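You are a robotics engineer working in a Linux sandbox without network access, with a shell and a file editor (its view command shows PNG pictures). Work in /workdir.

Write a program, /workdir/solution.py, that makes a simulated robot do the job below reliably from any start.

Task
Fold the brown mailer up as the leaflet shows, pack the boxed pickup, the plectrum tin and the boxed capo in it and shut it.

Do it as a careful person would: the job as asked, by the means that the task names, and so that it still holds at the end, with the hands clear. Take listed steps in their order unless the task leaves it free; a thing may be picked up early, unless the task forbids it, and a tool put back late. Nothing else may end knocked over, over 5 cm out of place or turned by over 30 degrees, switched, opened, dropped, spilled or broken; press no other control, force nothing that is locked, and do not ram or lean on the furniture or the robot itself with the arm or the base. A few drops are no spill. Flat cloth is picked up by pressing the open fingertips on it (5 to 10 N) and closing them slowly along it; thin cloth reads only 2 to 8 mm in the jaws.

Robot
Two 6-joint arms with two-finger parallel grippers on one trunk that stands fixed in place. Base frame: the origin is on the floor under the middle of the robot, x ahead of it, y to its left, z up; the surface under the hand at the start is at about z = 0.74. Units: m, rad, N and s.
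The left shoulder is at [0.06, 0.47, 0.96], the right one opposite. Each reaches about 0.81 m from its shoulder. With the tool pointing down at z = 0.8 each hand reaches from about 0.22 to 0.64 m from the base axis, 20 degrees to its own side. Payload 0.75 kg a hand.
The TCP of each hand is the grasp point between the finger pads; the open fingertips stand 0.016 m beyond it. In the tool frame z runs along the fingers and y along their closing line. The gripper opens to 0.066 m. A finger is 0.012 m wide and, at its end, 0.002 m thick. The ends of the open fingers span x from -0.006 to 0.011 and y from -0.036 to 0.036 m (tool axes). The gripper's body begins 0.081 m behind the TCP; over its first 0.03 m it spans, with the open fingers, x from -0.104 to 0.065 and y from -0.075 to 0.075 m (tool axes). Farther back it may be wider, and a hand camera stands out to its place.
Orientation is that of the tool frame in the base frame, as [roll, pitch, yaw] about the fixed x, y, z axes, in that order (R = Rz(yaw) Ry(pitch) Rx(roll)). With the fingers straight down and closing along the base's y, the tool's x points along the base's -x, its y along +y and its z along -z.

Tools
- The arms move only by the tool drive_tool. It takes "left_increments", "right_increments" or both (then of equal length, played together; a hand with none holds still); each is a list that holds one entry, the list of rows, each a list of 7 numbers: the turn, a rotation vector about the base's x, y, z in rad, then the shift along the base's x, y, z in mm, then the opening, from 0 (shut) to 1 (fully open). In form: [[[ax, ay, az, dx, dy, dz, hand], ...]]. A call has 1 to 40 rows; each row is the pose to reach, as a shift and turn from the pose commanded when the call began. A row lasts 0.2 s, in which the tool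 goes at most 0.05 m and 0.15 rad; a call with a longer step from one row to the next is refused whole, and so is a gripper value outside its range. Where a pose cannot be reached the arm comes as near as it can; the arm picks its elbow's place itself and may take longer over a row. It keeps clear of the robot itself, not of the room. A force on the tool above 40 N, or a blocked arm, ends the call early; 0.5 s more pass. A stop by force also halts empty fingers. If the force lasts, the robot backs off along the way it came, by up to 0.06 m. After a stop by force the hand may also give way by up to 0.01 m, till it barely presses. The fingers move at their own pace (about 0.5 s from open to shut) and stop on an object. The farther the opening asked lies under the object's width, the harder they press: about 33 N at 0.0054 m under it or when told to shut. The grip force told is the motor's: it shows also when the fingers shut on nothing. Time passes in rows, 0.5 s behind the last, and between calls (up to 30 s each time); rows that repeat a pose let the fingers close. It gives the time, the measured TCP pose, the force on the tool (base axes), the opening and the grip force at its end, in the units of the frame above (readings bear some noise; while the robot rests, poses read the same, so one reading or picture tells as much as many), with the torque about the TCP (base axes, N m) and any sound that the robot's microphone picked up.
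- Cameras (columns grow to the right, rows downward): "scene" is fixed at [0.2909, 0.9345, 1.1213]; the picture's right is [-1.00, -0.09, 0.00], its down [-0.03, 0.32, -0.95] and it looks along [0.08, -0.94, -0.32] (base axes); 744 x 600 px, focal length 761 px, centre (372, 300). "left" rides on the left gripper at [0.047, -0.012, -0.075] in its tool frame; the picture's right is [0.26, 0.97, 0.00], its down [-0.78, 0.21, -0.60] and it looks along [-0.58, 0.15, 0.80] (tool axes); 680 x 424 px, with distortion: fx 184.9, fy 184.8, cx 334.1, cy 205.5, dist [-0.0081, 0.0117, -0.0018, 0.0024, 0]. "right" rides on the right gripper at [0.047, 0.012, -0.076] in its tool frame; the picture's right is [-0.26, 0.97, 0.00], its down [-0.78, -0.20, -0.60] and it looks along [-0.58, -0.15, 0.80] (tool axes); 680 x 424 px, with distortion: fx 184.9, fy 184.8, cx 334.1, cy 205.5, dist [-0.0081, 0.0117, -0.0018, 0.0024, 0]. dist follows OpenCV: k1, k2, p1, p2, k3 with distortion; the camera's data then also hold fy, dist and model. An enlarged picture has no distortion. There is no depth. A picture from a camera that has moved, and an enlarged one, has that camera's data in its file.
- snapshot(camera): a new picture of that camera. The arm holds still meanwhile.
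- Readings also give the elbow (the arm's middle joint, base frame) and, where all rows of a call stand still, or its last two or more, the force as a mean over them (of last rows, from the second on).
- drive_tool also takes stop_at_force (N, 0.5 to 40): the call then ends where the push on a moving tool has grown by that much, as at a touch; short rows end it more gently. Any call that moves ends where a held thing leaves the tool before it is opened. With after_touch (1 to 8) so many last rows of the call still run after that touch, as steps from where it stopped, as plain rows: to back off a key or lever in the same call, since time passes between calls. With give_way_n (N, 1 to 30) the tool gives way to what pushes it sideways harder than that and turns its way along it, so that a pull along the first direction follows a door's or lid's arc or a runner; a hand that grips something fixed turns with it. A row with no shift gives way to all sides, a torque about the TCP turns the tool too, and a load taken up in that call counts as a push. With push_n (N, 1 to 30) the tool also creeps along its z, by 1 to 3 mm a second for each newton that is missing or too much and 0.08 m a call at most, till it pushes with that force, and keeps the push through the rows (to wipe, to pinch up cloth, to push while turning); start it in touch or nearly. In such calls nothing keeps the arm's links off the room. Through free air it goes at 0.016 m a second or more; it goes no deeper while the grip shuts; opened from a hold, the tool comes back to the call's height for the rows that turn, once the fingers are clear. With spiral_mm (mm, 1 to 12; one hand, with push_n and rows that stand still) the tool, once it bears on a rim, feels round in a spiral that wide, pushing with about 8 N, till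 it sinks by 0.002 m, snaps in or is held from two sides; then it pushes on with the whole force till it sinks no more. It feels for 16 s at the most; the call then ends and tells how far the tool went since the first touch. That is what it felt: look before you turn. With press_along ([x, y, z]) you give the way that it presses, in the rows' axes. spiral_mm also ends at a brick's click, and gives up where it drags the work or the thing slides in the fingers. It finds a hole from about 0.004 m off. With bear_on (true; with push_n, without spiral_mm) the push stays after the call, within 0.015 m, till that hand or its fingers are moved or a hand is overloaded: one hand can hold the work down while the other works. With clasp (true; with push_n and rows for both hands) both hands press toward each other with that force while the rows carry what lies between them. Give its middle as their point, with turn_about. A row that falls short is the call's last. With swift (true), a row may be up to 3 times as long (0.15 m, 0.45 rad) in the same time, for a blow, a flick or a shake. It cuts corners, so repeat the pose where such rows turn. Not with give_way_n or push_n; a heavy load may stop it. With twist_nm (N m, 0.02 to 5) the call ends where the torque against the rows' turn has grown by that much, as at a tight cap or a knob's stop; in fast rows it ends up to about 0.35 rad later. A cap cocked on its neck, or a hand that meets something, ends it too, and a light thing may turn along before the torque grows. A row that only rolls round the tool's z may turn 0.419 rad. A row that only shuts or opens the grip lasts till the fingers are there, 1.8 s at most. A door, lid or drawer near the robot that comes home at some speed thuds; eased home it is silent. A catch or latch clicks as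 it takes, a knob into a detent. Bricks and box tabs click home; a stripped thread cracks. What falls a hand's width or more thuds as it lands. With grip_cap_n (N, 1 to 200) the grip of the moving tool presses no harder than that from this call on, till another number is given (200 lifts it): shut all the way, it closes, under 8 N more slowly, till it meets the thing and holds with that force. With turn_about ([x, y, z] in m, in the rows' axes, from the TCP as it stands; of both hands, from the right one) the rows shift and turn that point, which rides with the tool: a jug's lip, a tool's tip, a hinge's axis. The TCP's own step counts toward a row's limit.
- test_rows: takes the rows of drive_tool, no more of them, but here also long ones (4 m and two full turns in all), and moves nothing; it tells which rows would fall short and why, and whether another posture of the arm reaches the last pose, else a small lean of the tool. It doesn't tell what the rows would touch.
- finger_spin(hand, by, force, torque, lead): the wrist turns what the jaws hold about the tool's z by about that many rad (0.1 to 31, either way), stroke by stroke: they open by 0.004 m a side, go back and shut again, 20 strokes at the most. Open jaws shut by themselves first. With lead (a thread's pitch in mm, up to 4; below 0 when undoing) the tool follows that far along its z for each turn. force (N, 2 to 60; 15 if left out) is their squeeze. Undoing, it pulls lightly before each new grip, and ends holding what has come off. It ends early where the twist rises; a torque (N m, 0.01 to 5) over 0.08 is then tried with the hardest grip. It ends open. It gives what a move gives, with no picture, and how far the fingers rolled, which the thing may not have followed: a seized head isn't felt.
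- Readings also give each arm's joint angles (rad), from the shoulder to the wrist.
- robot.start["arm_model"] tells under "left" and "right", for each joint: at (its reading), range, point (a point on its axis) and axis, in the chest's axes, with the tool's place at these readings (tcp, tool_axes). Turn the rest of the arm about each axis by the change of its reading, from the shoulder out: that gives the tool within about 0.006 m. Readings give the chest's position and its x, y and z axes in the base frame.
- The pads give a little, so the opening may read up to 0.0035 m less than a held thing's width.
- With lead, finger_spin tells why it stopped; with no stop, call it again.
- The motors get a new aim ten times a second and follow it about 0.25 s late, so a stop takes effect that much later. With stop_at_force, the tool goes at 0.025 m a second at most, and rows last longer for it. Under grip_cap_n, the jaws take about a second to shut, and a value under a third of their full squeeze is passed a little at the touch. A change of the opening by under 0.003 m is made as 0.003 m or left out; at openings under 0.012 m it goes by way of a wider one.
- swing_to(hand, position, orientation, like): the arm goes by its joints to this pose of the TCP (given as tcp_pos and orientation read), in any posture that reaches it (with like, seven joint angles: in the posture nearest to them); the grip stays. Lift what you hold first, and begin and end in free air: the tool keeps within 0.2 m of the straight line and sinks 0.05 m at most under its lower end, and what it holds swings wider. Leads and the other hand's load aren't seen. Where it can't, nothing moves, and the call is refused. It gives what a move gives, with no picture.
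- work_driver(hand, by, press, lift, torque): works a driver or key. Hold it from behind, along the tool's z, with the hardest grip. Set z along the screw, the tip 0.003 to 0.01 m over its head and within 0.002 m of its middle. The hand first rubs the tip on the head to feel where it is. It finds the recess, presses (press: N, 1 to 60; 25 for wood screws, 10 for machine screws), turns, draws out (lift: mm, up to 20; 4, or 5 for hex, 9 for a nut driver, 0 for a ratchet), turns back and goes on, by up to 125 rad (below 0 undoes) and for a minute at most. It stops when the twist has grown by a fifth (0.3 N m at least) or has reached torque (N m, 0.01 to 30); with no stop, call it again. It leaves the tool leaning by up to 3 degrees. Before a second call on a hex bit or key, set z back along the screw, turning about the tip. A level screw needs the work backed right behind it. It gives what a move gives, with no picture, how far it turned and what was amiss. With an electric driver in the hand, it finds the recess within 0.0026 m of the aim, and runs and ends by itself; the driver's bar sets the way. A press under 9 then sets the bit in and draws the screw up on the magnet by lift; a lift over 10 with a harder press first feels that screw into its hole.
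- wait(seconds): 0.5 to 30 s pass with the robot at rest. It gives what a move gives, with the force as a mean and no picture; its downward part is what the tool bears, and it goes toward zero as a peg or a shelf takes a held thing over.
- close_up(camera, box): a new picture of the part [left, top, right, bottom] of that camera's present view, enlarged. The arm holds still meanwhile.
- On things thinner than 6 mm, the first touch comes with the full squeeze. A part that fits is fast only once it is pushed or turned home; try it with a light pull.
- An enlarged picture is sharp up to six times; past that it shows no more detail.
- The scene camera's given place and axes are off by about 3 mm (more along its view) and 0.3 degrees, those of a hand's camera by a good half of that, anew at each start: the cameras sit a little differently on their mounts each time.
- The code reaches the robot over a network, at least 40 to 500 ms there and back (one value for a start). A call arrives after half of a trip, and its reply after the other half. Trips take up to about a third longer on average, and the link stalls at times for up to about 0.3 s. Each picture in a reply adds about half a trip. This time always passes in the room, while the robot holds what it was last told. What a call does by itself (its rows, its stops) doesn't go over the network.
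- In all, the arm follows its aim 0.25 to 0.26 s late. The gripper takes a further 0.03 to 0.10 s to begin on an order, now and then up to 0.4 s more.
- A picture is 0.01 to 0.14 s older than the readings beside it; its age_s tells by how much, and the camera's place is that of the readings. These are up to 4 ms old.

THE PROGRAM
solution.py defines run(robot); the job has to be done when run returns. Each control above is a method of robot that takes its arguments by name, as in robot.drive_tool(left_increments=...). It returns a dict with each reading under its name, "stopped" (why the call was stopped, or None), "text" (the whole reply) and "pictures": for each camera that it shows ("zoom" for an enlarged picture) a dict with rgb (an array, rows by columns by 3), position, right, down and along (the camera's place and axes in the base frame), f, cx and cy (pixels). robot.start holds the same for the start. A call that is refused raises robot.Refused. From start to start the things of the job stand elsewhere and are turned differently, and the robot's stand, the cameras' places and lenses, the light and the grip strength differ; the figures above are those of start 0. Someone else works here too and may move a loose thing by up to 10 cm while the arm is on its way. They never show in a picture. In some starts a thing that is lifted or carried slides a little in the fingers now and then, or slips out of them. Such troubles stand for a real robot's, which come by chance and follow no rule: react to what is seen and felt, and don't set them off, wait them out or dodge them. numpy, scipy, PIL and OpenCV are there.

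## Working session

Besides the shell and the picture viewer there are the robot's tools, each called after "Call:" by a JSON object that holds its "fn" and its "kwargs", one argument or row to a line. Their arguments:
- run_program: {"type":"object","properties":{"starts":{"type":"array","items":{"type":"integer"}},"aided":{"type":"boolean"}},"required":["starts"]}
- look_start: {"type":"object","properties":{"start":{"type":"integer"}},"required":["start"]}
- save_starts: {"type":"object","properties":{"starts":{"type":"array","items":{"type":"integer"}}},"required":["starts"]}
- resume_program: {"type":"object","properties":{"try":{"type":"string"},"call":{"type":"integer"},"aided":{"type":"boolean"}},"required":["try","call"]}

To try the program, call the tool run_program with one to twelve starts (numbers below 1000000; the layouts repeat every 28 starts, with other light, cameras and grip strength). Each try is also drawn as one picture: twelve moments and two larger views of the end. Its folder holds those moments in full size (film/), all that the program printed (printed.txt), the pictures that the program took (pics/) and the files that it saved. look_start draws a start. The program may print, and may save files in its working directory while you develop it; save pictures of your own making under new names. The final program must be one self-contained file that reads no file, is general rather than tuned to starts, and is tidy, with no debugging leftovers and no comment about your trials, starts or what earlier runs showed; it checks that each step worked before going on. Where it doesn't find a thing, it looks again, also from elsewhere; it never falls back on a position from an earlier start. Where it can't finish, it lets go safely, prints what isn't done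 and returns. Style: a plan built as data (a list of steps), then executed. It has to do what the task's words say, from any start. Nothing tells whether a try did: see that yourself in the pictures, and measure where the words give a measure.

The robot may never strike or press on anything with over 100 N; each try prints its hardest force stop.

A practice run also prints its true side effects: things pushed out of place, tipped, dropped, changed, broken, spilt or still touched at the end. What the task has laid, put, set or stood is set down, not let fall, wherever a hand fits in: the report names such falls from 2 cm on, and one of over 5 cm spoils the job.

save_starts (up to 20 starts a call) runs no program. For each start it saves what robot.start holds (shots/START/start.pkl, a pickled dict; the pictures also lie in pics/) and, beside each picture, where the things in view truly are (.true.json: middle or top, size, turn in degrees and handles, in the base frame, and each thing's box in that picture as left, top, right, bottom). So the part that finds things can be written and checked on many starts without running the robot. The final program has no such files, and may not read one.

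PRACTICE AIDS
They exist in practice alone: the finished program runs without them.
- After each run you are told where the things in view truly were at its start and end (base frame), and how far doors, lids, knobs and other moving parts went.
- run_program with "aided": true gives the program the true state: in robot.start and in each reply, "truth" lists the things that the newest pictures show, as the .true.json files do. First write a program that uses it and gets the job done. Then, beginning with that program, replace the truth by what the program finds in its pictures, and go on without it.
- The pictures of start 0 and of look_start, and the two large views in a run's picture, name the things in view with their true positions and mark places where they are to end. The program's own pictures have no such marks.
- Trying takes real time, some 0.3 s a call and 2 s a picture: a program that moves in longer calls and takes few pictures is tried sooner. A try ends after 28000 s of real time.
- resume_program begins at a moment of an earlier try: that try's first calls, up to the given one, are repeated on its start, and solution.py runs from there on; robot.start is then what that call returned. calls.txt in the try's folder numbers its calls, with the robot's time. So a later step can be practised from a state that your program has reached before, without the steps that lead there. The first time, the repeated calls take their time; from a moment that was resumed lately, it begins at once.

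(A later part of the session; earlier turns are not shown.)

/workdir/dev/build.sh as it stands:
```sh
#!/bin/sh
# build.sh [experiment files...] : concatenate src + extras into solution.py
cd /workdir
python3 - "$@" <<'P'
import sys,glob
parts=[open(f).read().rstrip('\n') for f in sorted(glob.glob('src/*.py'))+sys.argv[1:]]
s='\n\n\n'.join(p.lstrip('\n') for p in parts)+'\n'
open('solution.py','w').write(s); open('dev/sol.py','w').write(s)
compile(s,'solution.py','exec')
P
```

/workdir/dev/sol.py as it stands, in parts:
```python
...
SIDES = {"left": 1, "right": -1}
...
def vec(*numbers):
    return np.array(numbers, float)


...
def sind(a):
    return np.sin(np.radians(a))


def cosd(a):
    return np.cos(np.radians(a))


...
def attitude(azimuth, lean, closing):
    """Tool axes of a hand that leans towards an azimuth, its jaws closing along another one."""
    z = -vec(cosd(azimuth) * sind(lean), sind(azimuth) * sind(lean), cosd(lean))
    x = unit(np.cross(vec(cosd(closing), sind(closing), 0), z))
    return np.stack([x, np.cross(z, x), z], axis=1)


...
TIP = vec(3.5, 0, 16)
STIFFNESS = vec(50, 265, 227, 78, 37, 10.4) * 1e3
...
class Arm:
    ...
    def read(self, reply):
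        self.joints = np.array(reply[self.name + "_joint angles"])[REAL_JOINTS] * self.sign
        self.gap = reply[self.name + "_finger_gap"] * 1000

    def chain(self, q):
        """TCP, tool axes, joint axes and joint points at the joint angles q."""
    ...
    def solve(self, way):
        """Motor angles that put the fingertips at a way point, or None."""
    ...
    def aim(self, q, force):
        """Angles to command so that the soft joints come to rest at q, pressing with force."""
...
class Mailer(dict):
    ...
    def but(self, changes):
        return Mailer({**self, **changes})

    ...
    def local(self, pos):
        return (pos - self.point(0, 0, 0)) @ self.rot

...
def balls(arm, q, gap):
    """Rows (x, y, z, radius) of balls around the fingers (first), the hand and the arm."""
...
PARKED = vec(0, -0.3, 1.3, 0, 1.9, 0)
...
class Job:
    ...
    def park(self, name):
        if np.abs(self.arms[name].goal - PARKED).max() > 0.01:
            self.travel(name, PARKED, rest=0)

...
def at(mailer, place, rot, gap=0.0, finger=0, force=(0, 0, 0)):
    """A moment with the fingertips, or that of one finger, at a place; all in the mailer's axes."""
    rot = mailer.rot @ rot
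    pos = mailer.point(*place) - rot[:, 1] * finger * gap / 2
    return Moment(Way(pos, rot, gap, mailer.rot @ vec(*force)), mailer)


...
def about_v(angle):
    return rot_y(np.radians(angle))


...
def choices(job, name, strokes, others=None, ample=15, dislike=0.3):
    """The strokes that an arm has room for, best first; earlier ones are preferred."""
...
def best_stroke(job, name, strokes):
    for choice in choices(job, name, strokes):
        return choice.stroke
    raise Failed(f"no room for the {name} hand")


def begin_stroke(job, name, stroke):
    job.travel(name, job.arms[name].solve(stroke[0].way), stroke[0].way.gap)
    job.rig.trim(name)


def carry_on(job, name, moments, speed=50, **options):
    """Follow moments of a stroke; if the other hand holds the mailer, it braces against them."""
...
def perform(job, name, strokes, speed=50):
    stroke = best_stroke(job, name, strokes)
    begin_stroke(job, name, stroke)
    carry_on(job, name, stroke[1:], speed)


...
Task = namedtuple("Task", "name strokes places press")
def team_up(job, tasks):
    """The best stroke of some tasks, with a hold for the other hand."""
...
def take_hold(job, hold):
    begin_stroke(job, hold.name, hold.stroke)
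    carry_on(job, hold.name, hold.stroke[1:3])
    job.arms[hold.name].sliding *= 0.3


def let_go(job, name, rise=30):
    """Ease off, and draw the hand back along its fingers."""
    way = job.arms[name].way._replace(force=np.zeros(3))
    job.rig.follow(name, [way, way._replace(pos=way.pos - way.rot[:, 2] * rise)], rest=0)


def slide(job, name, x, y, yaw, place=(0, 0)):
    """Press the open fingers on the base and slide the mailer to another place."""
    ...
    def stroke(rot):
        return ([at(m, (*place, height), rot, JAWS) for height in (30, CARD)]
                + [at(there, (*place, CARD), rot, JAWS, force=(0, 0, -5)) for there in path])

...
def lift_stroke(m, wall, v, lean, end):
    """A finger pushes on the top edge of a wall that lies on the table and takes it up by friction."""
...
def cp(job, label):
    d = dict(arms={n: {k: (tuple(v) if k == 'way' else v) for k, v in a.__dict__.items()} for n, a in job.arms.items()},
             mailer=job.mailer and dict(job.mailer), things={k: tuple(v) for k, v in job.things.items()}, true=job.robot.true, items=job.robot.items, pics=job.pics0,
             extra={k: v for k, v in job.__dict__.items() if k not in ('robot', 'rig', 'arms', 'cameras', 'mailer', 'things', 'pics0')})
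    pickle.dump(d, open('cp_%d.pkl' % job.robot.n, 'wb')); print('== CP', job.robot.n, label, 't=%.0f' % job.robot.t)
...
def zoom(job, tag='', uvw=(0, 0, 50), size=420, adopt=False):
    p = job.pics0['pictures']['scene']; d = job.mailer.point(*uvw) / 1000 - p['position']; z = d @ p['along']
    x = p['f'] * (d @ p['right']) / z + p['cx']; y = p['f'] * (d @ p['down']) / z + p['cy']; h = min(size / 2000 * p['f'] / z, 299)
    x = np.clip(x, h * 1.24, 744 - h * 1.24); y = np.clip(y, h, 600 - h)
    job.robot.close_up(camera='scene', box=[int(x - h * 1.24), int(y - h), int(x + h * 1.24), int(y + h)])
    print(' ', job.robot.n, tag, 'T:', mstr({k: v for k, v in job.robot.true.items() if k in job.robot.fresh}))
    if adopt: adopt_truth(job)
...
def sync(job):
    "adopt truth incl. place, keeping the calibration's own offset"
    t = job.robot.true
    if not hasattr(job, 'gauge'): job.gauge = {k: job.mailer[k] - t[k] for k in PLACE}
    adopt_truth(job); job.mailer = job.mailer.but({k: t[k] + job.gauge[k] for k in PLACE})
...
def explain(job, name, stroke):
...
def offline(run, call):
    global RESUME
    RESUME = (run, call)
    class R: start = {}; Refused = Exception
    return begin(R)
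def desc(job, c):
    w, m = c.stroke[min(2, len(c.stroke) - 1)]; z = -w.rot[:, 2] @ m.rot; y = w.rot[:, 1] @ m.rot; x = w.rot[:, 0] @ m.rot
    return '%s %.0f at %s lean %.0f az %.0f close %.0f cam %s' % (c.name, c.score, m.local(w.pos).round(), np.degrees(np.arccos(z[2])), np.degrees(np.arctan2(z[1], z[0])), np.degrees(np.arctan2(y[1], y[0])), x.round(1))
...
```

```bash
cd /workdir && cat > dev/x.py <<'E'
RESUME = ('027_start2',81)
def over_stroke(m, v, lean, start, end, back):
    def moment(a, spare=0, rise=0, load=1):
        t=np.interp(a,(20,90,170),(14,18,5))
        rot=about_v(-t)@attitude(90,lean,180)
        depth=min(16,70*sind(start)-3)
        if a<90-t: place=vec(61.5+70.7*cosd(a)+1.3*sind(a),0,70.7*sind(a))-depth*vec(sind(t),0,cosd(t))
        else: place=vec(61.5,0,1.3)+(70.7-depth)*vec(cosd(a),0,sind(a))-1.5*vec(-sind(a),0,cosd(a))
        n=vec(-sind(a),0,cosd(a))
        f=n*load*np.clip((a-start)/6,0,3.5+a/90)
        place=place+vec(0,v,rise)+(vec(spare,0,0) if a<60 else -n*spare)
        return at(m.but({'front':a}),place*vec(-1,1,1),rot,44.,1,f*vec(-1,1,1))
    k=int((end-start)/12)+2
    return ([moment(start,8,30),moment(start,8)]+[moment(a) for a in np.linspace(start,end,k)],
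        [moment(a,load=l) for a,l in zip(np.linspace(end,back,6)[1:],(.8,.6,.3,0,0))]+[moment(back,8,load=0),moment(back,8,35,load=0)])
def experiment(job):
    let_go(job,'right'); job.park('right'); job.park('left'); zoom(job,'free'); sync(job)
    m=job.mailer
    slide(job,'left',m['x']+(400-m['x'])/.8,110,0,(-10,0)); job.park('left'); zoom(job,'slid'); sync(job); cp(job,'slid')
    m=job.mailer
    work,hold=team_up(job,[Task('left',[lift_stroke(m,'front',50,lean,36) for lean in (10,0,25)],[(35,-70),(35,-110)],17)]); print(desc(job,work),'|',desc(job,hold))
    take_hold(job,hold); begin_stroke(job,'left',work.stroke); carry_on(job,'left',work.stroke[1:8],40); zoom(job,'top'); carry_on(job,'left',work.stroke[8:],40); zoom(job,'rel'); sync(job); cp(job,'lifted')
    for peak,wait in ((60,0),(90,0),(90,0),(90,30),(120,0),(150,0),(150,30),(175,0),(175,0)):
        m=job.mailer; s=m['front']
        if s<8: break
        go,back=over_stroke(m,50,10,s,peak,max(s-5,0.35*peak))
        st=best_stroke(job,'left',[go+back]); begin_stroke(job,'left',st)
        carry_on(job,'left',st[1:len(go)],60); zoom(job,'peak %d'%peak)
        if wait: job.robot.wait(seconds=wait); zoom(job,' held')
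        carry_on(job,'left',st[len(go):],60); zoom(job,'   rest')
        if wait: job.robot.wait(seconds=wait); zoom(job,'   later')
        sync(job)
    cp(job,'end')
E
sh dev/build.sh dev/hook.py dev/x.py; cat > /tmp/t.py <<'E'
import sys; sys.path.insert(0,'dev')
from sol import *
job=offline('027_start2',81)
job.mailer=m=job.mailer.but(dict(x=400,y=110,yaw=0))
work,hold=team_up(job,[Task('left',[lift_stroke(m,'front',50,lean,36) for lean in (10,0,25)],[(35,-70),(35,-110)],17)]); print(desc(job,work),'|',desc(job,hold))
a=job.arms['right']; a.way=hold.stroke[2].way; a.goal=a.solve(a.way)
for s,p in ((12,60),(30,120),(60,175)):
    go,back=over_stroke(m.but({'front':s}),50,10,s,p,.35*p)
    print([c.score for c in choices(job,'left',[go+back])])
explain(job,'left',(go+back)[::3])
E
python3 /tmp/t.py
```

```text
Traceback (most recent call last):
  File "/tmp/t.py", line 5, in <module>
    work,hold=team_up(job,[Task('left',[lift_stroke(m,'front',50,lean,36) for lean in (10,0,25)],[(35,-70),(35,-110)],17)]); print(desc(job,work),'|',desc(job,hold))
              ~~~~~~~^^^^^^^^^^^^^^^^^^^^^^^^^^^^^^^^^^^^^^^^^^^^^^^^^^^^^^^^^^^^^^^^^^^^^^^^^^^^^^^^^^^^^^^^^^^^^^^^^^^^^^
  File "/workdir/dev/sol.py", line 932, in team_up
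    raise Failed("no room for both hands")
sol.Failed: no room for both hands
```

```bash
cd /workdir && cat > /tmp/t.py <<'E'
import sys; sys.path.insert(0,'dev')
from sol import *
job=offline('027_start2',81)
for x,y in ((400,110),(380,60),(370,40),(380,110)):
  job.mailer=m=job.mailer.but(dict(x=x,y=y,yaw=0))
  try:
    work,hold=team_up(job,[Task('left',[lift_stroke(m,'front',50,lean,36) for lean in (10,25,40)],[(35,-70),(35,-110),(35,-150)],17)]); print(x,y,desc(job,work),'|',desc(job,hold))
  except Failed: print(x,y,'no',[c.score for c in choices(job,'left',[lift_stroke(m,'front',50,10,36)],balls(job.arms['right'],PARKED,66))])
print(job.robot.items.keys()); print({k:(np.round(v['centre'],3),v.get('size'),v.get('yaw')) for k,v in job.robot.items.items()})
E
python3 /tmp/t.py
```

```text
400 110 left 1 at [-116.   50.   11.] lean 43 az 110 close 180 cam [-0.2 -0.8  0.6] | right 7 at [ 35. -70.   5.] lean 30 az -126 close 144 cam [-0.5 -0.7 -0.5]
380 60 no []
370 40 no []
380 110 no []
dict_keys(['boxed pickup', 'brown mailer inside', 'plectrum tin', 'boxed capo', 'order board', 'mailer leaflet', 't-shirt'])Traceback (most recent call last):
  File "/tmp/t.py", line 9, in <module>
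    print(job.robot.items.keys()); print({k:(np.round(v['centre'],3),v.get('size'),v.get('yaw')) for k,v in job.robot.items.items()})
                                                      ~^^^^^^^^^^
KeyError: 'centre'
```

```bash
cd /workdir && cat > /tmp/t.py <<'E'
import sys; sys.path.insert(0,'dev')
from sol import *
job=offline('027_start2',81)
for k in ('order board','boxed pickup','plectrum tin','boxed capo'): print(k,{a:b for a,b in job.robot.items[k].items() if a not in('name','box')})
for x,y,yaw in ((420,130,-20),(410,130,-30),(400,130,-35)):
  job.mailer=m=job.mailer.but(dict(x=x,y=y,yaw=yaw))
  try:
    work,hold=team_up(job,[Task('left',[lift_stroke(m,'front',50,lean,36) for lean in (10,25,40)],[(35,-70),(35,-110),(35,-150)],17)]); print(x,y,desc(job,work),'|',desc(job,hold))
    a=job.arms['right']; a.way=hold.stroke[2].way; a.goal=a.solve(a.way)
    for s,p in ((12,60),(30,120),(60,175)):
      go,back=over_stroke(m.but({'front':s}),50,10,s,p,.35*p)
      print([c.score for c in choices(job,'left',[go+back])])
  except Failed: print(x,y,'no',[c.score for c in choices(job,'left',[lift_stroke(m,'front',50,10,36)],balls(job.arms['right'],PARKED,66))])
E
python3 /tmp/t.py
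```

```text
order board {'centre': [0.362, -0.244, 0.744], 'size': [0.13, 0.24, 0.008], 'yaw': -104.0, 'tilt': 0, 'foot_top_z': [0.74, 0.748]}
boxed pickup {'centre': [0.437, -0.263, 0.758], 'size': [0.095, 0.042, 0.021], 'yaw': -101.0, 'tilt': 0, 'foot_top_z': [0.748, 0.769]}
plectrum tin {'centre': [0.358, -0.243, 0.756], 'size': [0.058, 0.042, 0.016], 'yaw': -110.0, 'tilt': 0, 'foot_top_z': [0.748, 0.764]}
boxed capo {'centre': [0.282, -0.224, 0.756], 'size': [0.08, 0.03, 0.017], 'yaw': -99.0, 'tilt': 0, 'foot_top_z': [0.748, 0.765]}
420 130 left 15 at [-116.   50.   10.] lean 30 az 124 close 180 cam [-0.1 -0.9  0.4] | right 7 at [ 35. -70.   5.] lean 30 az -105 close 165 cam [-0.2 -0.8 -0.5]
[np.float64(4.946988287881208), np.float64(4.388173616648403)]
[np.float64(11.244289029699047), np.float64(10.637672853059332)]
[np.float64(14.432188130993815)]
410 130 left 15 at [-116.   50.   10.] lean 30 az 124 close 180 cam [-0.1 -0.9  0.4] | right 7 at [ 35. -70.   5.] lean 30 az -93 close 177 cam [-0.1 -0.9 -0.5]
[np.float64(11.657698005138103), np.float64(11.240538303541047)]
[np.float64(14.566754389786125), np.float64(14.204707147219601)]
[np.float64(14.549393137118862)]
400 130 left 15 at [-116.   50.   10.] lean 30 az 124 close 180 cam [-0.1 -0.9  0.4] | right 7 at [ 35. -70.   5.] lean 30 az -87 close -177 cam [ 0.  -0.9 -0.5]
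[np.float64(14.638269227138371), np.float64(14.325543240316392)]
[np.float64(14.618417944420745), np.float64(12.858439691628556)]
[np.float64(14.598053250343403)]
```

```bash
cd /workdir && python3 - <<'E'
s=open('dev/x.py').read()
s=s.replace("slide(job,'left',m['x']+(400-m['x'])/.8,110,0,(-10,0)); job.park('left'); zoom(job,'slid'); sync(job); cp(job,'slid')",
"""for i in range(3):
        m=job.mailer
        if abs(m['x']-410)<8 and abs(m['yaw']+30)<5: break
        slide(job,'left',410,130,-30,(-10,0)); zoom(job,'slid'); sync(job)
    job.park('left'); cp(job,'slid')""")
open('dev/x.py','w').write(s)
E
sh dev/build.sh dev/hook.py dev/x.py
```

```text
(no output)
```

Call:
{"fn": "resume_program", "kwargs": {
  "try": "027_start2",
  "call": 81,
  "aided": true
}}

```text
start 2: the program ran to its end; ended at 241 s after 19 calls; force stops 0; side effects: none; picture: runs/029_start2/film.png
truly, at the start (base frame, m): brown mailer middle [0.307, 0.152, 0.741], turned -79.0 degrees; boxed pickup middle [0.437, -0.263, 0.758], turned -101.0 degrees; brown mailer inside top [0.311, 0.153, 0.743], turned -79.0 degrees; plectrum tin middle [0.358, -0.243, 0.756], turned -110.0 degrees; boxed capo middle [0.282, -0.224, 0.756], turned -99.0 degrees; brown mailer back wall middle [0.402, 0.17, 0.741], turned to -0.0 degrees (shut 90.0, open 0.0); brown mailer right outer wall middle [0.331, 0.021, 0.741], turned to 0.0 degrees (shut 90.0, open 0.0); brown mailer right back ear middle [0.423, 0.049, 0.741], turned to 0.0 degrees (shut 90.0, open 0.0); brown mailer right wall top middle [0.338, -0.018, 0.741], turned to 0.0 degrees (shut 90.0, open 0.0); brown mailer front wall middle [0.212, 0.135, 0.741], turned to 0.0 degrees (shut 90.0, open 0.0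); brown mailer right front ear middle [0.235, 0.014, 0.741], turned to -0.0 degrees (shut 90.0, open 0.0); brown mailer right inner wall middle [0.345, -0.055, 0.741], turned to 0.0 degrees (shut 90.0, open 0.0); brown mailer lid middle [0.496, 0.188, 0.741], turned to -0.0 degrees (shut 90.0, open 0.0); brown mailer right lid wing middle [0.517, 0.076, 0.741], turned to 0.0 degrees (shut 90.0, open 0.0); brown mailer left outer wall middle [0.282, 0.284, 0.741], turned to 0.0 degrees (shut 90.0, open 0.0); brown mailer left back ear middle [0.378, 0.29, 0.741], turned to 0.0 degrees (shut 90.0, open 0.0)
truly, at the end (base frame, m): brown mailer middle [0.386, 0.139, 0.742], turned -80.0 degrees; boxed pickup middle [0.437, -0.263, 0.758], turned -101.0 degrees; brown mailer inside top [0.39, 0.139, 0.743], turned -80.0 degrees; plectrum tin middle [0.358, -0.243, 0.756], turned -110.0 degrees; boxed capo middle [0.282, -0.224, 0.756], turned -99.0 degrees
truly, parts that move: brown mailer back wall turns from 90 (shut) to 0 (open) degrees: -0 at the start, -0 to 34.1 on the way, 29.8 at the end; brown mailer right outer wall turns from 90 (shut) to 0 (open) degrees: 0 at the start, 0 to 0 on the way, 0 at the end; brown mailer right back ear turns from 90 (shut) to 0 (open) degrees: 0 at the start, 0 to 1.1 on the way, 1.1 at the end; brown mailer right wall top turns from 90 (shut) to 0 (open) degrees: 0 at the start, 0 to 0 on the way, 0 at the end; brown mailer front wall turns from 90 (shut) to 0 (open) degrees: 0 at the start, 0 to 0 on the way, 0 at the end; brown mailer right front ear turns from 90 (shut) to 0 (open) degrees: -0 at the start, -0 to 1 on the way, 1 at the end; brown mailer right inner wall turns from 90 (shut) to 0 (open) degrees: 0 at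 the start, 0 to 0 on the way, -0 at the end; brown mailer lid turns from 90 (shut) to 0 (open) degrees: -0 at the start, -0.4 to 0.5 on the way, -0.4 at the end
  85 free T: x=288 y=153 yaw=13
  90 slid T: x=367 y=144 yaw=10 back=30
  95 slid T: x=384 y=138 yaw=10 back=30
  99 slid T: x=386 y=139 yaw=10 back=30
== CP 100 slid t=241
Traceback (most recent call last):
  File "solution.py", line 1078, in run
    try: experiment(job)
         ~~~~~~~~~~^^^^^
  File "solution.py", line 1159, in experiment
    work,hold=team_up(job,[Task('left',[lift_stroke(m,'front',50,lean,36) for lean in (10,0,25)],[(35,-70),(35,-110)],17)]); print(desc(job,work),'|',desc(job,hold))
              ~~~~~~~^^^^^^^^^^^^^^^^^^^^^^^^^^^^^^^^^^^^^^^^^^^^^^^^^^^^^^^^^^^^^^^^^^^^^^^^^^^^^^^^^^^^^^^^^^^^^^^^^^^^^^
  File "solution.py", line 932, in team_up
    raise Failed("no room for both hands")
<run_path>.Failed: no room for both hands
```

```bash
cd /workdir && python3 - <<'E'
s=open('dev/x.py').read()
a=s.index("def experiment"); b=s.index("    m=job.mailer\n    work,hold=team_up")
s=s[:a]+'''def nudge(job,name,u,v,du,dv):
    m=job.mailer
    sts=[[at(m,(u,v,30),r),at(m,(u,v,0),r),at(m,(u,v,0),r,force=(0,0,-3)),at(m,(u+du,v+dv,0),r,force=(0,0,-3)),at(m,(u+du*.9,v+dv*.9,0),r),at(m,(u+du*.9,v+dv*.9,30),r)] for r in (attitude(90*SIDES[name],l,c) for l in (0,15) for c in (0,90))]
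    perform(job,name,sts,50); zoom(job,'nudged'); sync(job)
def experiment(job):
    nudge(job,'left',-70,225,130,-20); job.park('left')
    nudge(job,'right',70,-225,-110,20); job.park('right'); cp(job,'placed')
'''+s[b:]
s=s.replace("('027_start2',81)","('029_start2',100)").replace("for lean in (10,0,25)","for lean in (10,25,40)").replace("over_stroke(m,50,10,s,peak,max(s-5,0.35*peak))\n        st=best_stroke(job,'left',[go+back])","over_stroke(m,50,10,s,peak,max(s-5,0.35*peak))\n        st=best_stroke(job,'left',[sum(over_stroke(m,50,l,s,peak,max(s-5,0.35*peak)),[]) for l in (10,25,40)])")
open('dev/x.py','w').write(s)
E
sh dev/build.sh dev/hook.py dev/x.py
```

```text
(no output)
```

Call:
{"fn": "resume_program", "kwargs": {
  "try": "029_start2",
  "call": 100,
  "aided": true
}}

```text
start 2: the program ran to its end; ended at 248 s after 3 calls; force stops 1, the hardest at 49 N; side effects: none; picture: runs/030_start2/film.png
truly, at the start (base frame, m): brown mailer middle [0.307, 0.152, 0.741], turned -79.0 degrees; boxed pickup middle [0.437, -0.263, 0.758], turned -101.0 degrees; brown mailer inside top [0.311, 0.153, 0.743], turned -79.0 degrees; plectrum tin middle [0.358, -0.243, 0.756], turned -110.0 degrees; boxed capo middle [0.282, -0.224, 0.756], turned -99.0 degrees; brown mailer back wall middle [0.402, 0.17, 0.741], turned to -0.0 degrees (shut 90.0, open 0.0); brown mailer right outer wall middle [0.331, 0.021, 0.741], turned to 0.0 degrees (shut 90.0, open 0.0); brown mailer right back ear middle [0.423, 0.049, 0.741], turned to 0.0 degrees (shut 90.0, open 0.0); brown mailer right wall top middle [0.338, -0.018, 0.741], turned to 0.0 degrees (shut 90.0, open 0.0); brown mailer front wall middle [0.212, 0.135, 0.741], turned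 to 0.0 degrees (shut 90.0, open 0.0); brown mailer right front ear middle [0.235, 0.014, 0.741], turned to -0.0 degrees (shut 90.0, open 0.0); brown mailer right inner wall middle [0.345, -0.055, 0.741], turned to 0.0 degrees (shut 90.0, open 0.0); brown mailer lid middle [0.496, 0.188, 0.741], turned to -0.0 degrees (shut 90.0, open 0.0); brown mailer right lid wing middle [0.517, 0.076, 0.741], turned to 0.0 degrees (shut 90.0, open 0.0); brown mailer left outer wall middle [0.282, 0.284, 0.741], turned to 0.0 degrees (shut 90.0, open 0.0); brown mailer left back ear middle [0.378, 0.29, 0.741], turned to 0.0 degrees (shut 90.0, open 0.0)
truly, at the end (base frame, m): brown mailer middle [0.386, 0.139, 0.742], turned -80.0 degrees; boxed pickup middle [0.437, -0.263, 0.758], turned -101.0 degrees; brown mailer inside top [0.39, 0.139, 0.743], turned -80.0 degrees; plectrum tin middle [0.358, -0.243, 0.756], turned -110.0 degrees; boxed capo middle [0.282, -0.224, 0.756], turned -99.0 degrees; brown mailer left inner wall middle [0.349, 0.346, 0.742], turned to 0.0 degrees (shut 90.0, open 0.0); brown mailer left wall top middle [0.355, 0.309, 0.741], turned to 0.0 degrees (shut 90.0, open 0.0); brown mailer left front ear middle [0.27, 0.242, 0.742], turned to 0.0 degrees (shut 90.0, open 0.0); brown mailer left outer wall middle [0.362, 0.271, 0.741], turned to -0.0 degrees (shut 90.0, open 0.0); brown mailer left back ear middle [0.454, 0.275, 0.758], turned to -0.0 degrees (shut 90.0, open 0.0); brown mailer front wall middle [0.291, 0.122, 0.742], turned to 0.0 degrees (shut 90.0, open 0.0); brown mailer left lid wing middle [0.538, 0.281, 0.807], turned to 1.3 degrees (shut 90.0, open 0.0); brown mailer back wall middle [0.477, 0.155, 0.759], turned to 29.8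 degrees (shut 90.0, open 0.0); brown mailer lid middle [0.558, 0.17, 0.806], turned to -0.4 degrees (shut 90.0, open 0.0); brown mailer right front ear middle [0.313, 0.001, 0.742], turned to 1.0 degrees (shut 90.0, open 0.0); brown mailer right outer wall middle [0.409, 0.007, 0.742], turned to 0.0 degrees (shut 90.0, open 0.0)
truly, parts that move: brown mailer back wall turns from 90 (shut) to 0 (open) degrees: -0 at the start, -0 to 34.1 on the way, 29.8 at the end; brown mailer right outer wall turns from 90 (shut) to 0 (open) degrees: 0 at the start, 0 to 0 on the way, 0 at the end; brown mailer right back ear turns from 90 (shut) to 0 (open) degrees: 0 at the start, 0 to 1.1 on the way, 1.1 at the end; brown mailer right wall top turns from 90 (shut) to 0 (open) degrees: 0 at the start, 0 to 0 on the way, 0 at the end; brown mailer front wall turns from 90 (shut) to 0 (open) degrees: 0 at the start, 0 to 0 on the way, 0 at the end; brown mailer right front ear turns from 90 (shut) to 0 (open) degrees: -0 at the start, -0 to 1 on the way, 1 at the end; brown mailer right inner wall turns from 90 (shut) to 0 (open) degrees: 0 at the start, 0 to 0 on the way, -0 at the end; brown mailer lid turns from 90 (shut) to 0 (open) degrees: -0 at the start, -0.4 to 0.5 on the way, -0.4 at the end
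  STOP 103 stopped in row 9 (left hand): the force on the tool passed its limit at 49 N (the readings are from after the stop); the commanded pose is now the measured one
back (most recent call last):
  File "solution.py", line 1078, in run
    try: experiment(job)
         ~~~~~~~~~~^^^^^
  File "solution.py", line 1155, in experiment
    nudge(job,'left',-70,225,130,-20); job.park('left')
    ~~~~~^^^^^^^^^^^^^^^^^^^^^^^^^^^^
  File "solution.py", line 1153, in nudge
    perform(job,name,sts,50); zoom(job,'nudged'); sync(job)
    ~~~~~~~^^^^^^^^^^^^^^^^^
  File "solution.py", line 897, in perform
    carry_on(job, name, stroke[1:], speed)
    ~~~~~~~~^^^^^^^^^^^^^^^^^^^^^^^^^^^^^^
  File "solution.py", line 890, in carry_on
    job.rig.play(stations, **options)
    ~~~~~~~~~~~~^^^^^^^^^^^^^^^^^^^^^
  File "solution.py", line 255, in play
    raise Failed(self.reply["stopped"])
<run_path>.Failed: stopped in row 9 (left hand): the force on the tool passed its limit at 49 N (the readings are from after the stop); the commanded pose is now the measured one
```

```bash
cd /workdir && cat runs/030_start2/calls.txt | tail -4 | cut -c1-600; ls runs/030_start2/film runs/030_start2/pics; cat > /tmp/t.py <<'E'
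import sys; sys.path.insert(0,'dev')
from sol import *
job=offline('029_start2',100); m=job.mailer; name='left'; u,v,du,dv=-70,225,130,-20
sts=[[at(m,(u,v,30),r),at(m,(u,v,0),r),at(m,(u,v,0),r,force=(0,0,-3)),at(m,(u+du,v+dv,0),r,force=(0,0,-3)),at(m,(u+du*.9,v+dv*.9,0),r),at(m,(u+du*.9,v+dv*.9,30),r)] for r in (attitude(90*SIDES[name],l,c) for l in (0,15) for c in (0,90))]
st=best_stroke(job,name,sts); explain(job,name,st); print(st[0].way.rot, job.arms['left'].offset*1000)
E
python3 /tmp/t.py
```

```text
100 241.1 s drive_tool
101 245.2 s drive_tool
102 246.2 s drive_tool
103 248.4 s drive_tool
runs/030_start2/film:
00_190s.png
01_190s.png
02_208s.png
03_208s.png
04_219s.png
05_219s.png
06_232s.png
07_232s.png
08_245s.png
09_245s.png
10_248s.png
11_248s.png
 roll
   [-70. 225.  30.] [-0.5, 0.14, 2.49, -0.07, 0.49, 0.9] around 31 #18 card 106 #22
   [-70. 225.   0.] [-0.5, 0.26, 2.5, -0.07, 0.37, 0.9] around 13 #18 card 76 #22
   [-70. 225.   0.] [-0.5, 0.26, 2.5, -0.07, 0.37, 0.9] around 13 #18 card 76 #22
   [ 60. 205.   0.] [-0.31, 0.47, 2.04, -0.07, 0.61, 1.08] around 85 #38 card 55 #21
   [ 47. 207.   0.] [-0.32, 0.45, 2.09, -0.07, 0.59, 1.07] around 85 #38 card 61 #21
   [ 47. 207.  30.] [-0.32, 0.36, 2.09, -0.07, 0.67, 1.07] around 85 #38 card 82 #21
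 roll
   [-70. 225.  30.] [-0.47, 0.13, 2.51, -0.07, 0.49, -2.22] around 30 #21 card 104 #22
   [-70. 225.   0.] [-0.47, 0.25, 2.51, -0.07, 0.36, -2.22] around 11 #21 card 74 #22
   [-70. 225.   0.] [-0.47, 0.25, 2.51, -0.07, 0.36, -2.22] around 11 #21 card 74 #22
   [ 60. 205.   0.] [-0.29, 0.46, 2.05, -0.07, 0.61, -2.04] around 85 #38 card 60 #18
   [ 47. 207.   0.] [-0.31, 0.44, 2.1, -0.07, 0.58, -2.06] around 85 #38 card 66 #18
   [ 47. 207.  30.] [-0.31, 0.36, 2.1, -0.07, 0.67, -2.06] around 85 #38 card 86 #18
[[-0.2  1.   0. ]
 [ 1.   0.2  0. ]
 [ 0.   0.  -1. ]] [-24.8   6.8  -1.4  74.9  12.7 -13.5]ls: cannot access 'runs/030_start2/pics': No such file or directory
```

View /workdir/runs/030_start2/film.png

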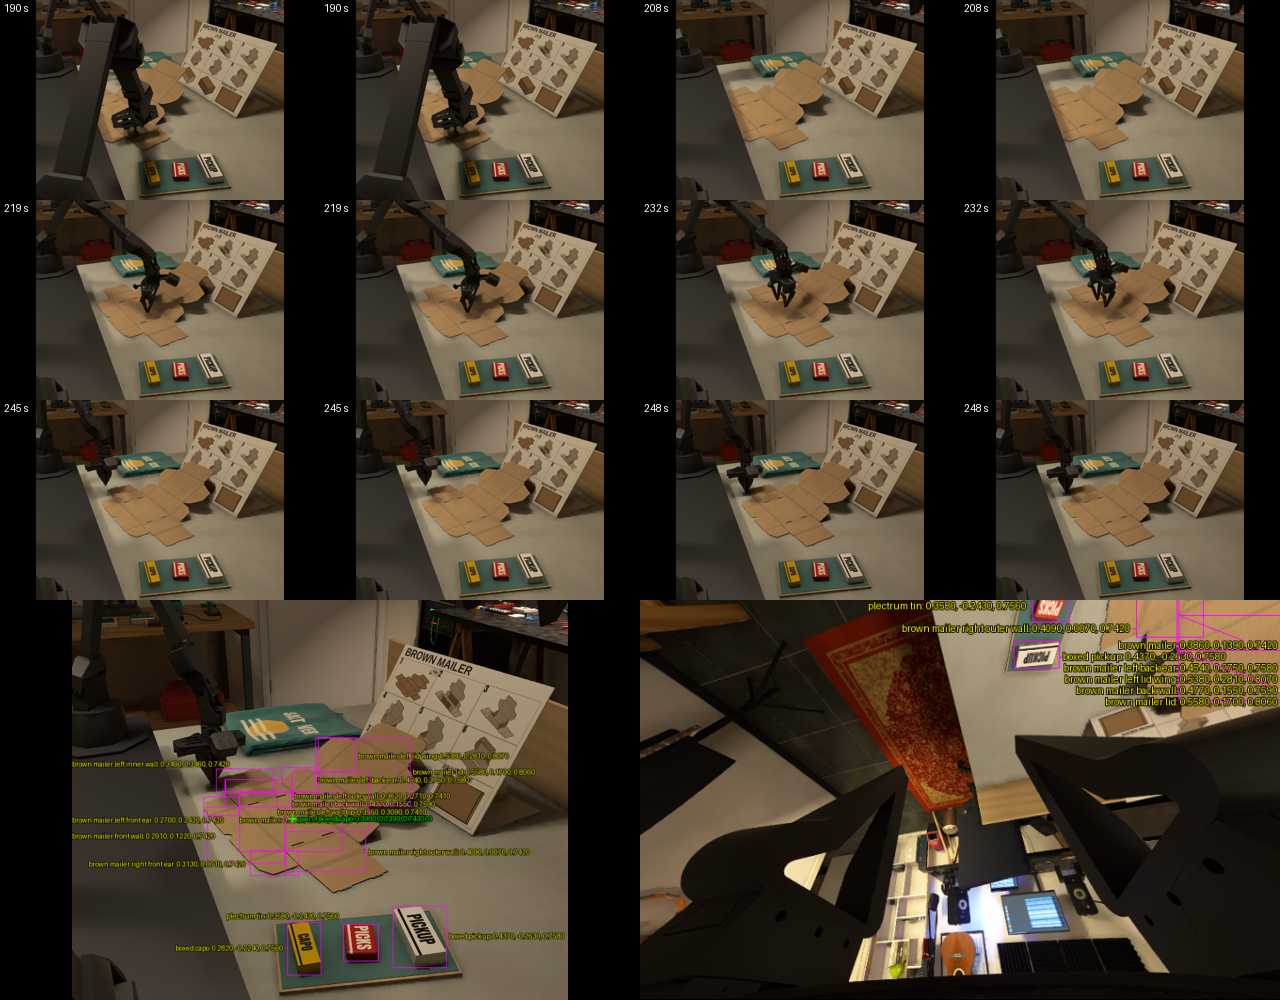

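```bash
cd /workdir && python3 - <<'E'
s=open('dev/x.py').read()
a=s.index("def nudge"); b=s.index("    m=job.mailer\n    work,hold=team_up")
s=s[:a]+'''def nudge(job,name,u,v,w,du,dv):
    m=job.mailer
    sts=[[at(m,(u,v,w+30),r),at(m,(u,v,w),r),at(m.but({'back':0}),(u+du,v+dv,w),r),at(m.but({'back':0}),(u+du*.85,v+dv*.85,w),r)] for r in (attitude(90*SIDES[name],l,c) for l in (15,30) for c in (0,90))]
    perform(job,name,sts,50); zoom(job,'nudged'); sync(job)
def experiment(job):
    nudge(job,'left',180,172,55,10,-150); job.park('left'); cp(job,'placed')
'''+s[b:]
open('dev/x.py','w').write(s)
E
sh dev/build.sh dev/hook.py dev/x.py;  cat > /tmp/t.py <<'E'
import sys; sys.path.insert(0,'dev')
from sol import *
job=offline('029_start2',100)
for x,y,yaw in ((392,110,-15),(392,110,-25),(385,110,-20)):
  job.mailer=m=job.mailer.but(dict(x=x,y=y,yaw=yaw))
  try:
    work,hold=team_up(job,[Task('left',[lift_stroke(m,'front',50,lean,36) for lean in (10,25,40)],[(35,-70),(35,-110),(35,-150)],17)]); print(x,y,desc(job,work),'|',desc(job,hold))
    for s,p in ((12,60),(30,120),(60,175)):
      print([c.score for c in choices(job,'left',[sum(over_stroke(m.but({'front':s}),50,l,s,p,.35*p),[]) for l in (10,25,40)])])
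  except Failed: print(x,y,'no',[c.score for c in choices(job,'left',[lift_stroke(m,'front',50,10,36)],balls(job.arms['right'],PARKED,66))])
E
python3 /tmp/t.py
```

```text
392 110 left 14 at [-116.   50.   11.] lean 43 az 110 close 180 cam [-0.2 -0.8  0.6] | right 7 at [ 35. -70.   5.] lean 30 az -110 close 160 cam [-0.3 -0.8 -0.5]
[np.float64(14.345871400971367), np.float64(13.057638738317369), np.float64(11.387720136293883), np.float64(1.3432911822150027), np.float64(-0.37569432254487267)]
[np.float64(14.309573737391553), np.float64(13.12580575007932), np.float64(11.794322216455443), np.float64(7.9485844823365515), np.float64(6.307045793779896)]
[np.float64(14.657841659994386), np.float64(14.305243551047942)]
392 110 left 15 at [-116.   50.   10.] lean 30 az 124 close 180 cam [-0.1 -0.9  0.4] | right 7 at [ 35. -70.   5.] lean 30 az -99 close 171 cam [-0.1 -0.9 -0.5]
[np.float64(14.48769341520197), np.float64(13.876045361935036), np.float64(4.383969382254999), np.float64(3.9811137316389704)]
[np.float64(14.450017437476841), np.float64(13.913730594075233), np.float64(10.686594825078748), np.float64(10.217451692241992)]
[np.float64(14.516198238171658), np.float64(14.44820963696753)]
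385 110 left 15 at [-116.   50.   10.] lean 30 az 124 close 180 cam [-0.1 -0.9  0.4] | right 7 at [ 35. -70.   5.] lean 30 az -104 close 166 cam [-0.2 -0.8 -0.5]
[np.float64(14.48474004973413), np.float64(13.882638496198657), np.float64(0.5371334216813675), np.float64(-0.5845807859443388)]
[np.float64(14.434757353889575), np.float64(13.932483015157466), np.float64(7.203902664986617), np.float64(6.084963434714525)]
[np.float64(14.593646587391662), np.float64(14.370718262914442)]
```

Call:
{"fn": "resume_program", "kwargs": {
  "try": "029_start2",
  "call": 100,
  "aided": true
}}

```text
start 2: the program ran to its end; ended at 273 s after 11 calls; force stops 1, the hardest at 40 N; side effects: wj box is still touched; picture: runs/031_start2/film.png
truly, at the start (base frame, m): brown mailer middle [0.307, 0.152, 0.741], turned -79.0 degrees; boxed pickup middle [0.437, -0.263, 0.758], turned -101.0 degrees; brown mailer inside top [0.311, 0.153, 0.743], turned -79.0 degrees; plectrum tin middle [0.358, -0.243, 0.756], turned -110.0 degrees; boxed capo middle [0.282, -0.224, 0.756], turned -99.0 degrees; brown mailer back wall middle [0.402, 0.17, 0.741], turned to -0.0 degrees (shut 90.0, open 0.0); brown mailer right outer wall middle [0.331, 0.021, 0.741], turned to 0.0 degrees (shut 90.0, open 0.0); brown mailer right back ear middle [0.423, 0.049, 0.741], turned to 0.0 degrees (shut 90.0, open 0.0); brown mailer right wall top middle [0.338, -0.018, 0.741], turned to 0.0 degrees (shut 90.0, open 0.0); brown mailer front wall middle [0.212, 0.135, 0.741], turned to 0.0 degrees (shut 90.0, open 0.0); brown mailer right front ear middle [0.235, 0.014, 0.741], turned to -0.0 degrees (shut 90.0, open 0.0); brown mailer right inner wall middle [0.345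, -0.055, 0.741], turned to 0.0 degrees (shut 90.0, open 0.0); brown mailer lid middle [0.496, 0.188, 0.741], turned to -0.0 degrees (shut 90.0, open 0.0); brown mailer right lid wing middle [0.517, 0.076, 0.741], turned to 0.0 degrees (shut 90.0, open 0.0); brown mailer left outer wall middle [0.282, 0.284, 0.741], turned to 0.0 degrees (shut 90.0, open 0.0); brown mailer left back ear middle [0.378, 0.29, 0.741], turned to 0.0 degrees (shut 90.0, open 0.0)
truly, at the end (base frame, m): brown mailer middle [0.37, 0.08, 0.741], turned -103.0 degrees; boxed pickup middle [0.437, -0.263, 0.758], turned -101.0 degrees; brown mailer inside top [0.374, 0.079, 0.743], turned -103.0 degrees; plectrum tin middle [0.358, -0.243, 0.756], turned -110.0 degrees; boxed capo middle [0.282, -0.224, 0.756], turned -99.0 degrees; brown mailer left front ear middle [0.305, 0.221, 0.742], turned to 0.0 degrees (shut 90.0, open 0.0); brown mailer right outer wall middle [0.34, -0.05, 0.742], turned to 0.0 degrees (shut 90.0, open 0.0); brown mailer front wall middle [0.276, 0.102, 0.742], turned to 0.0 degrees (shut 90.0, open 0.0); brown mailer right back ear middle [0.432, -0.06, 0.758], turned to 0.9 degrees (shut 90.0, open 0.0); brown mailer back wall middle [0.461, 0.059, 0.759], turned to 28.9 degrees (shut 90.0, open 0.0); brown mailer right wall top middle [0.331, -0.088, 0.742], turned to -0.0 degrees (shut 90.0, open 0.0); brown mailer right front ear middle [0.249, -0.018, 0.742], turned to 0.9 degrees (shut 90.0, open 0.0); brown mailer right inner wall middle [0.323, -0.125, 0.742], turned to 0.0 degrees (shut 90.0, open 0.0); brown mailer left outer wall middle [0.401, 0.211, 0.742], turned to 0.0 degrees (shut 90.0, open 0.0); brown mailer right lid wing middle [0.517,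 -0.07, 0.804], turned to -1.4 degrees (shut 90.0, open 0.0); brown mailer left wall top middle [0.409, 0.249, 0.742], turned to 0.0 degrees (shut 90.0, open 0.0)
truly, parts that move: brown mailer back wall turns from 90 (shut) to 0 (open) degrees: -0 at the start, -0 to 29.8 on the way, 28.9 at the end; brown mailer right outer wall turns from 90 (shut) to 0 (open) degrees: 0 at the start, 0 to 0 on the way, 0 at the end; brown mailer right back ear turns from 90 (shut) to 0 (open) degrees: 0 at the start, 0 to 0.9 on the way, 0.9 at the end; brown mailer right wall top turns from 90 (shut) to 0 (open) degrees: 0 at the start, 0 to 0 on the way, -0 at the end; brown mailer front wall turns from 90 (shut) to 0 (open) degrees: 0 at the start, 0 to 0 on the way, 0 at the end; brown mailer right front ear turns from 90 (shut) to 0 (open) degrees: -0 at the start, -0 to 0.9 on the way, 0.9 at the end; brown mailer right inner wall turns from 90 (shut) to 0 (open) degrees: 0 at the start, 0 to 0 on the way, 0 at the end; brown mailer lid turns from 90 (shut) to 0 (open) degrees: -0 at the start, -0.8 to -0 on the way, -0.8 at the end
  104 nudged T: x=371 y=82 yaw=-13 back=29
== CP 105 placed t=255
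left 0 at [-116.   50.   11.] lean 43 az 110 close 180 cam [-0.2 -0.8  0.6] | right 7 at [ 35. -70.   5.] lean 30 az -111 close 159 cam [-0.3 -0.8 -0.5]
  STOP 111 stopped in row 8 (left hand): the force on the tool passed its limit at 40 N (the readings are from after the stop); the commanded pose is now the measured one
Traceback (most recent call last):
  File "solution.py", line 1078, in run
    try: experiment(job)
         ~~~~~~~~~~^^^^^
  File "solution.py", line 1158, in experiment
    take_hold(job,hold); begin_stroke(job,'left',work.stroke); carry_on(job,'left',work.stroke[1:8],40); zoom(job,'top'); carry_on(job,'left',work.stroke[8:],40); zoom(job,'rel'); sync(job); cp(job,'lifted')
                                                               ~~~~~~~~^^^^^^^^^^^^^^^^^^^^^^^^^^^^^^^^
  File "solution.py", line 890, in carry_on
    job.rig.play(stations, **options)
    ~~~~~~~~~~~~^^^^^^^^^^^^^^^^^^^^^
  File "solution.py", line 255, in play
    raise Failed(self.reply["stopped"])
<run_path>.Failed: stopped in row 8 (left hand): the force on the tool passed its limit at 40 N (the readings are from after the stop); the commanded pose is now the measured one
```

```bash
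cd /workdir && cat > /tmp/t.py <<'E'
import sys; sys.path.insert(0,'dev')
from sol import *
def reading(arm,q,sliding,force):
    pos,rot,axes,points=arm.chain(q)
    J=np.hstack([np.cross(axes,pos-points),axes])
    arm.sliding=sliding; a=arm.aim(q,force); arm.sliding=np.zeros(6); b=arm.aim(q,np.zeros(3))
    w=np.linalg.solve(J,(a-b)*STIFFNESS)
    Jt=np.cross(axes,pos+rot@TIP-points); C=Jt.T/STIFFNESS@Jt
    return w[:3],1/C[2,2],np.linalg.inv(C)[2,2]
def show(job,name,st):
    arm=job.arms[name]; q0=arm.solve(st[0].way); sl=np.zeros(6)
    for m in st[1:]:
        q=arm.solve(m.way); sl=np.clip(sl+(q-q0)/.003,-1,1); q0=q
        f,k,k2=reading(arm,q,sl,m.way.force); print(job.mailer.local(m.way.pos).round(),q.round(2).tolist(),sl,'read',f,'%.0f kz %.1f stuck %.1f'%(np.linalg.norm(f),k,k2))
job=offline('029_start2',100); m=job.mailer; name='left'; u,v,du,dv=-70,225,130,-20
sts=[[at(m,(u,v,30),r),at(m,(u,v,0),r),at(m,(u,v,0),r,force=(0,0,-3)),at(m,(u+du/10,v+dv/10,0),r,force=(0,0,-3))] for r in (attitude(90*SIDES[name],l,c) for l in (0,15) for c in (0,90))]
show(job,name,best_stroke(job,name,sts))
job=offline('031_start2',105); m=job.mailer
work,hold=team_up(job,[Task('left',[lift_stroke(m,'front',50,lean,36) for lean in (10,25,40)],[(35,-70),(35,-110),(35,-150)],17)])
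show(job,'left',work.stroke); explain(job,'left',work.stroke[1:2])
show(job,'right',hold.stroke)
E
python3 /tmp/t.py
```

```text
[-70. 225.   0.] [-0.5, 0.26, 2.5, -0.07, 0.37, 0.9] [ 0.  1.  1.  0. -1.  0.] read [ -0.4   0.2 -10. ] 10 kz 3.4 stuck 4.9
[-70. 225.   0.] [-0.5, 0.26, 2.5, -0.07, 0.37, 0.9] [ 0.  1.  1.  0. -1.  0.] read [ -0.4   0.2 -13. ] 13 kz 3.4 stuck 4.9
[-57. 223.   0.] [-0.47, 0.28, 2.46, -0.07, 0.39, 0.92] [ 1.  1. -1.  0.  1.  1.] read [  7.8  -3.4 -12.2] 15 kz 3.1 stuck 4.4
[-116.   50.   11.] [-0.69, 0.46, 2.48, -2.3, 0.61, 0.25] [ 0.  1. -1. -1.  1.  1.] read [  3.9  -4.1 -12.8] 14 kz 0.8 stuck 2.8
[-116.   50.   11.] [-0.69, 0.46, 2.48, -2.3, 0.61, 0.25] [ 0.  1. -1. -1.  1.  1.] read [  3.9  -4.1 -15.8] 17 kz 0.8 stuck 2.8
[-109.   50.   11.] [-0.67, 0.47, 2.45, -2.27, 0.6, 0.23] [ 1.  1. -1.  1. -1. -1.] read [  8.2  -4.1 -13.9] 17 kz 0.8 stuck 2.7
[-109.   50.   11.] [-0.67, 0.47, 2.45, -2.27, 0.6, 0.23] [ 1.  1. -1.  1. -1. -1.] read [ 17.   -6.1 -13.9] 23 kz 0.8 stuck 2.7
[-107.   50.   23.] [-0.64, 0.43, 2.39, -1.91, 0.56, -0.18] [ 1. -1. -1.  1. -1. -1.] read [12.7 -2.7 10.5] 17 kz 0.9 stuck 2.4
[-101.   50.   34.] [-0.6, 0.41, 2.31, -1.57, 0.6, -0.57] [ 1. -1. -1.  1.  1. -1.] read [12.3 -2.3  8.6] 15 kz 0.9 stuck 1.9
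[-94.  50.  43.] [-0.57, 0.42, 2.21, -1.32, 0.7, -0.88] [ 1.  1. -1.  1.  1. -1.] read [ 19.6  -7.3 -12.2] 24 kz 1.0 stuck 1.5
[-102.   50.   32.] [-0.61, 0.41, 2.32, -1.62, 0.59, -0.51] [-1. -1.  1. -1. -1.  1.] read [-1.   2.7  8.7] 9 kz 0.9 stuck 2.0
[-107.   50.   21.] [-0.64, 0.43, 2.4, -1.97, 0.56, -0.11] [-1.  1.  1. -1. -1.  1.] read [ -1.9  -0.  -10.5] 11 kz 0.9 stuck 2.5
[-114.   50.   21.] [-0.65, 0.42, 2.43, -2.0, 0.56, -0.08] [-1.  -1.   1.  -1.  -0.3  1. ] read [-7.   3.9 10.2] 13 kz 0.9 stuck 2.6
[-114.   50.   39.] [-0.65, 0.35, 2.43, -1.91, 0.54, -0.2] [-1. -1.  1.  1. -1. -1.] read [-5.8  4.6 11.6] 14 kz 0.9 stuck 2.5
 roll
   [-116.   50.   11.] [-0.69, 0.46, 2.48, -2.3, 0.61, 0.25] around -4 #21 card 15 #24
 roll
   [-116.   50.   11.] [-0.71, 0.45, 2.47, -2.31, 0.59, -2.91] around -7 #18 card 30 #22
[ 35. -70.   5.] [0.96, 0.76, 1.55, 0.01, 0.31, -0.0] [ 0.  1. -1. -0. -1.  0.] read [ 9.  12.9 -8.8] 18 kz 0.5 stuck 1.5
[ 35. -70.   5.] [0.96, 0.76, 1.55, 0.01, 0.31, -0.0] [ 0.  1. -1. -0. -1.  0.] read [  9.   12.9 -25.8] 30 kz 0.5 stuck 1.5
[ 35. -70.   5.] [0.96, 0.76, 1.55, 0.01, 0.31, -0.0] [ 0.  1. -1. -0. -1.  0.] read [  9.   12.9 -25.8] 30 kz 0.5 stuck 1.5
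[ 35. -70.   5.] [0.96, 0.76, 1.55, 0.01, 0.31, -0.0] [ 0.  1. -1. -0. -1.  0.] read [  9.   12.9 -25.8] 30 kz 0.5 stuck 1.5
[ 35. -70.   5.] [0.96, 0.76, 1.55, 0.01, 0.31, -0.0] [ 0.  1. -1. -0. -1.  0.] read [  9.   12.9 -25.8] 30 kz 0.5 stuck 1.5
[ 35. -70.   5.] [0.96, 0.76, 1.55, 0.01, 0.31, -0.0] [ 0.  1. -1. -0. -1.  0.] read [  9.   12.9 -25.8] 30 kz 0.5 stuck 1.5
[ 35. -70.   5.] [0.96, 0.76, 1.55, 0.01, 0.31, -0.0] [ 0.  1. -1. -0. -1.  0.] read [  9.   12.9 -25.8] 30 kz 0.5 stuck 1.5
[ 35. -70.   5.] [0.96, 0.76, 1.55, 0.01, 0.31, -0.0] [ 0.  1. -1. -0. -1.  0.] read [  9.   12.9 -25.8] 30 kz 0.5 stuck 1.5
```

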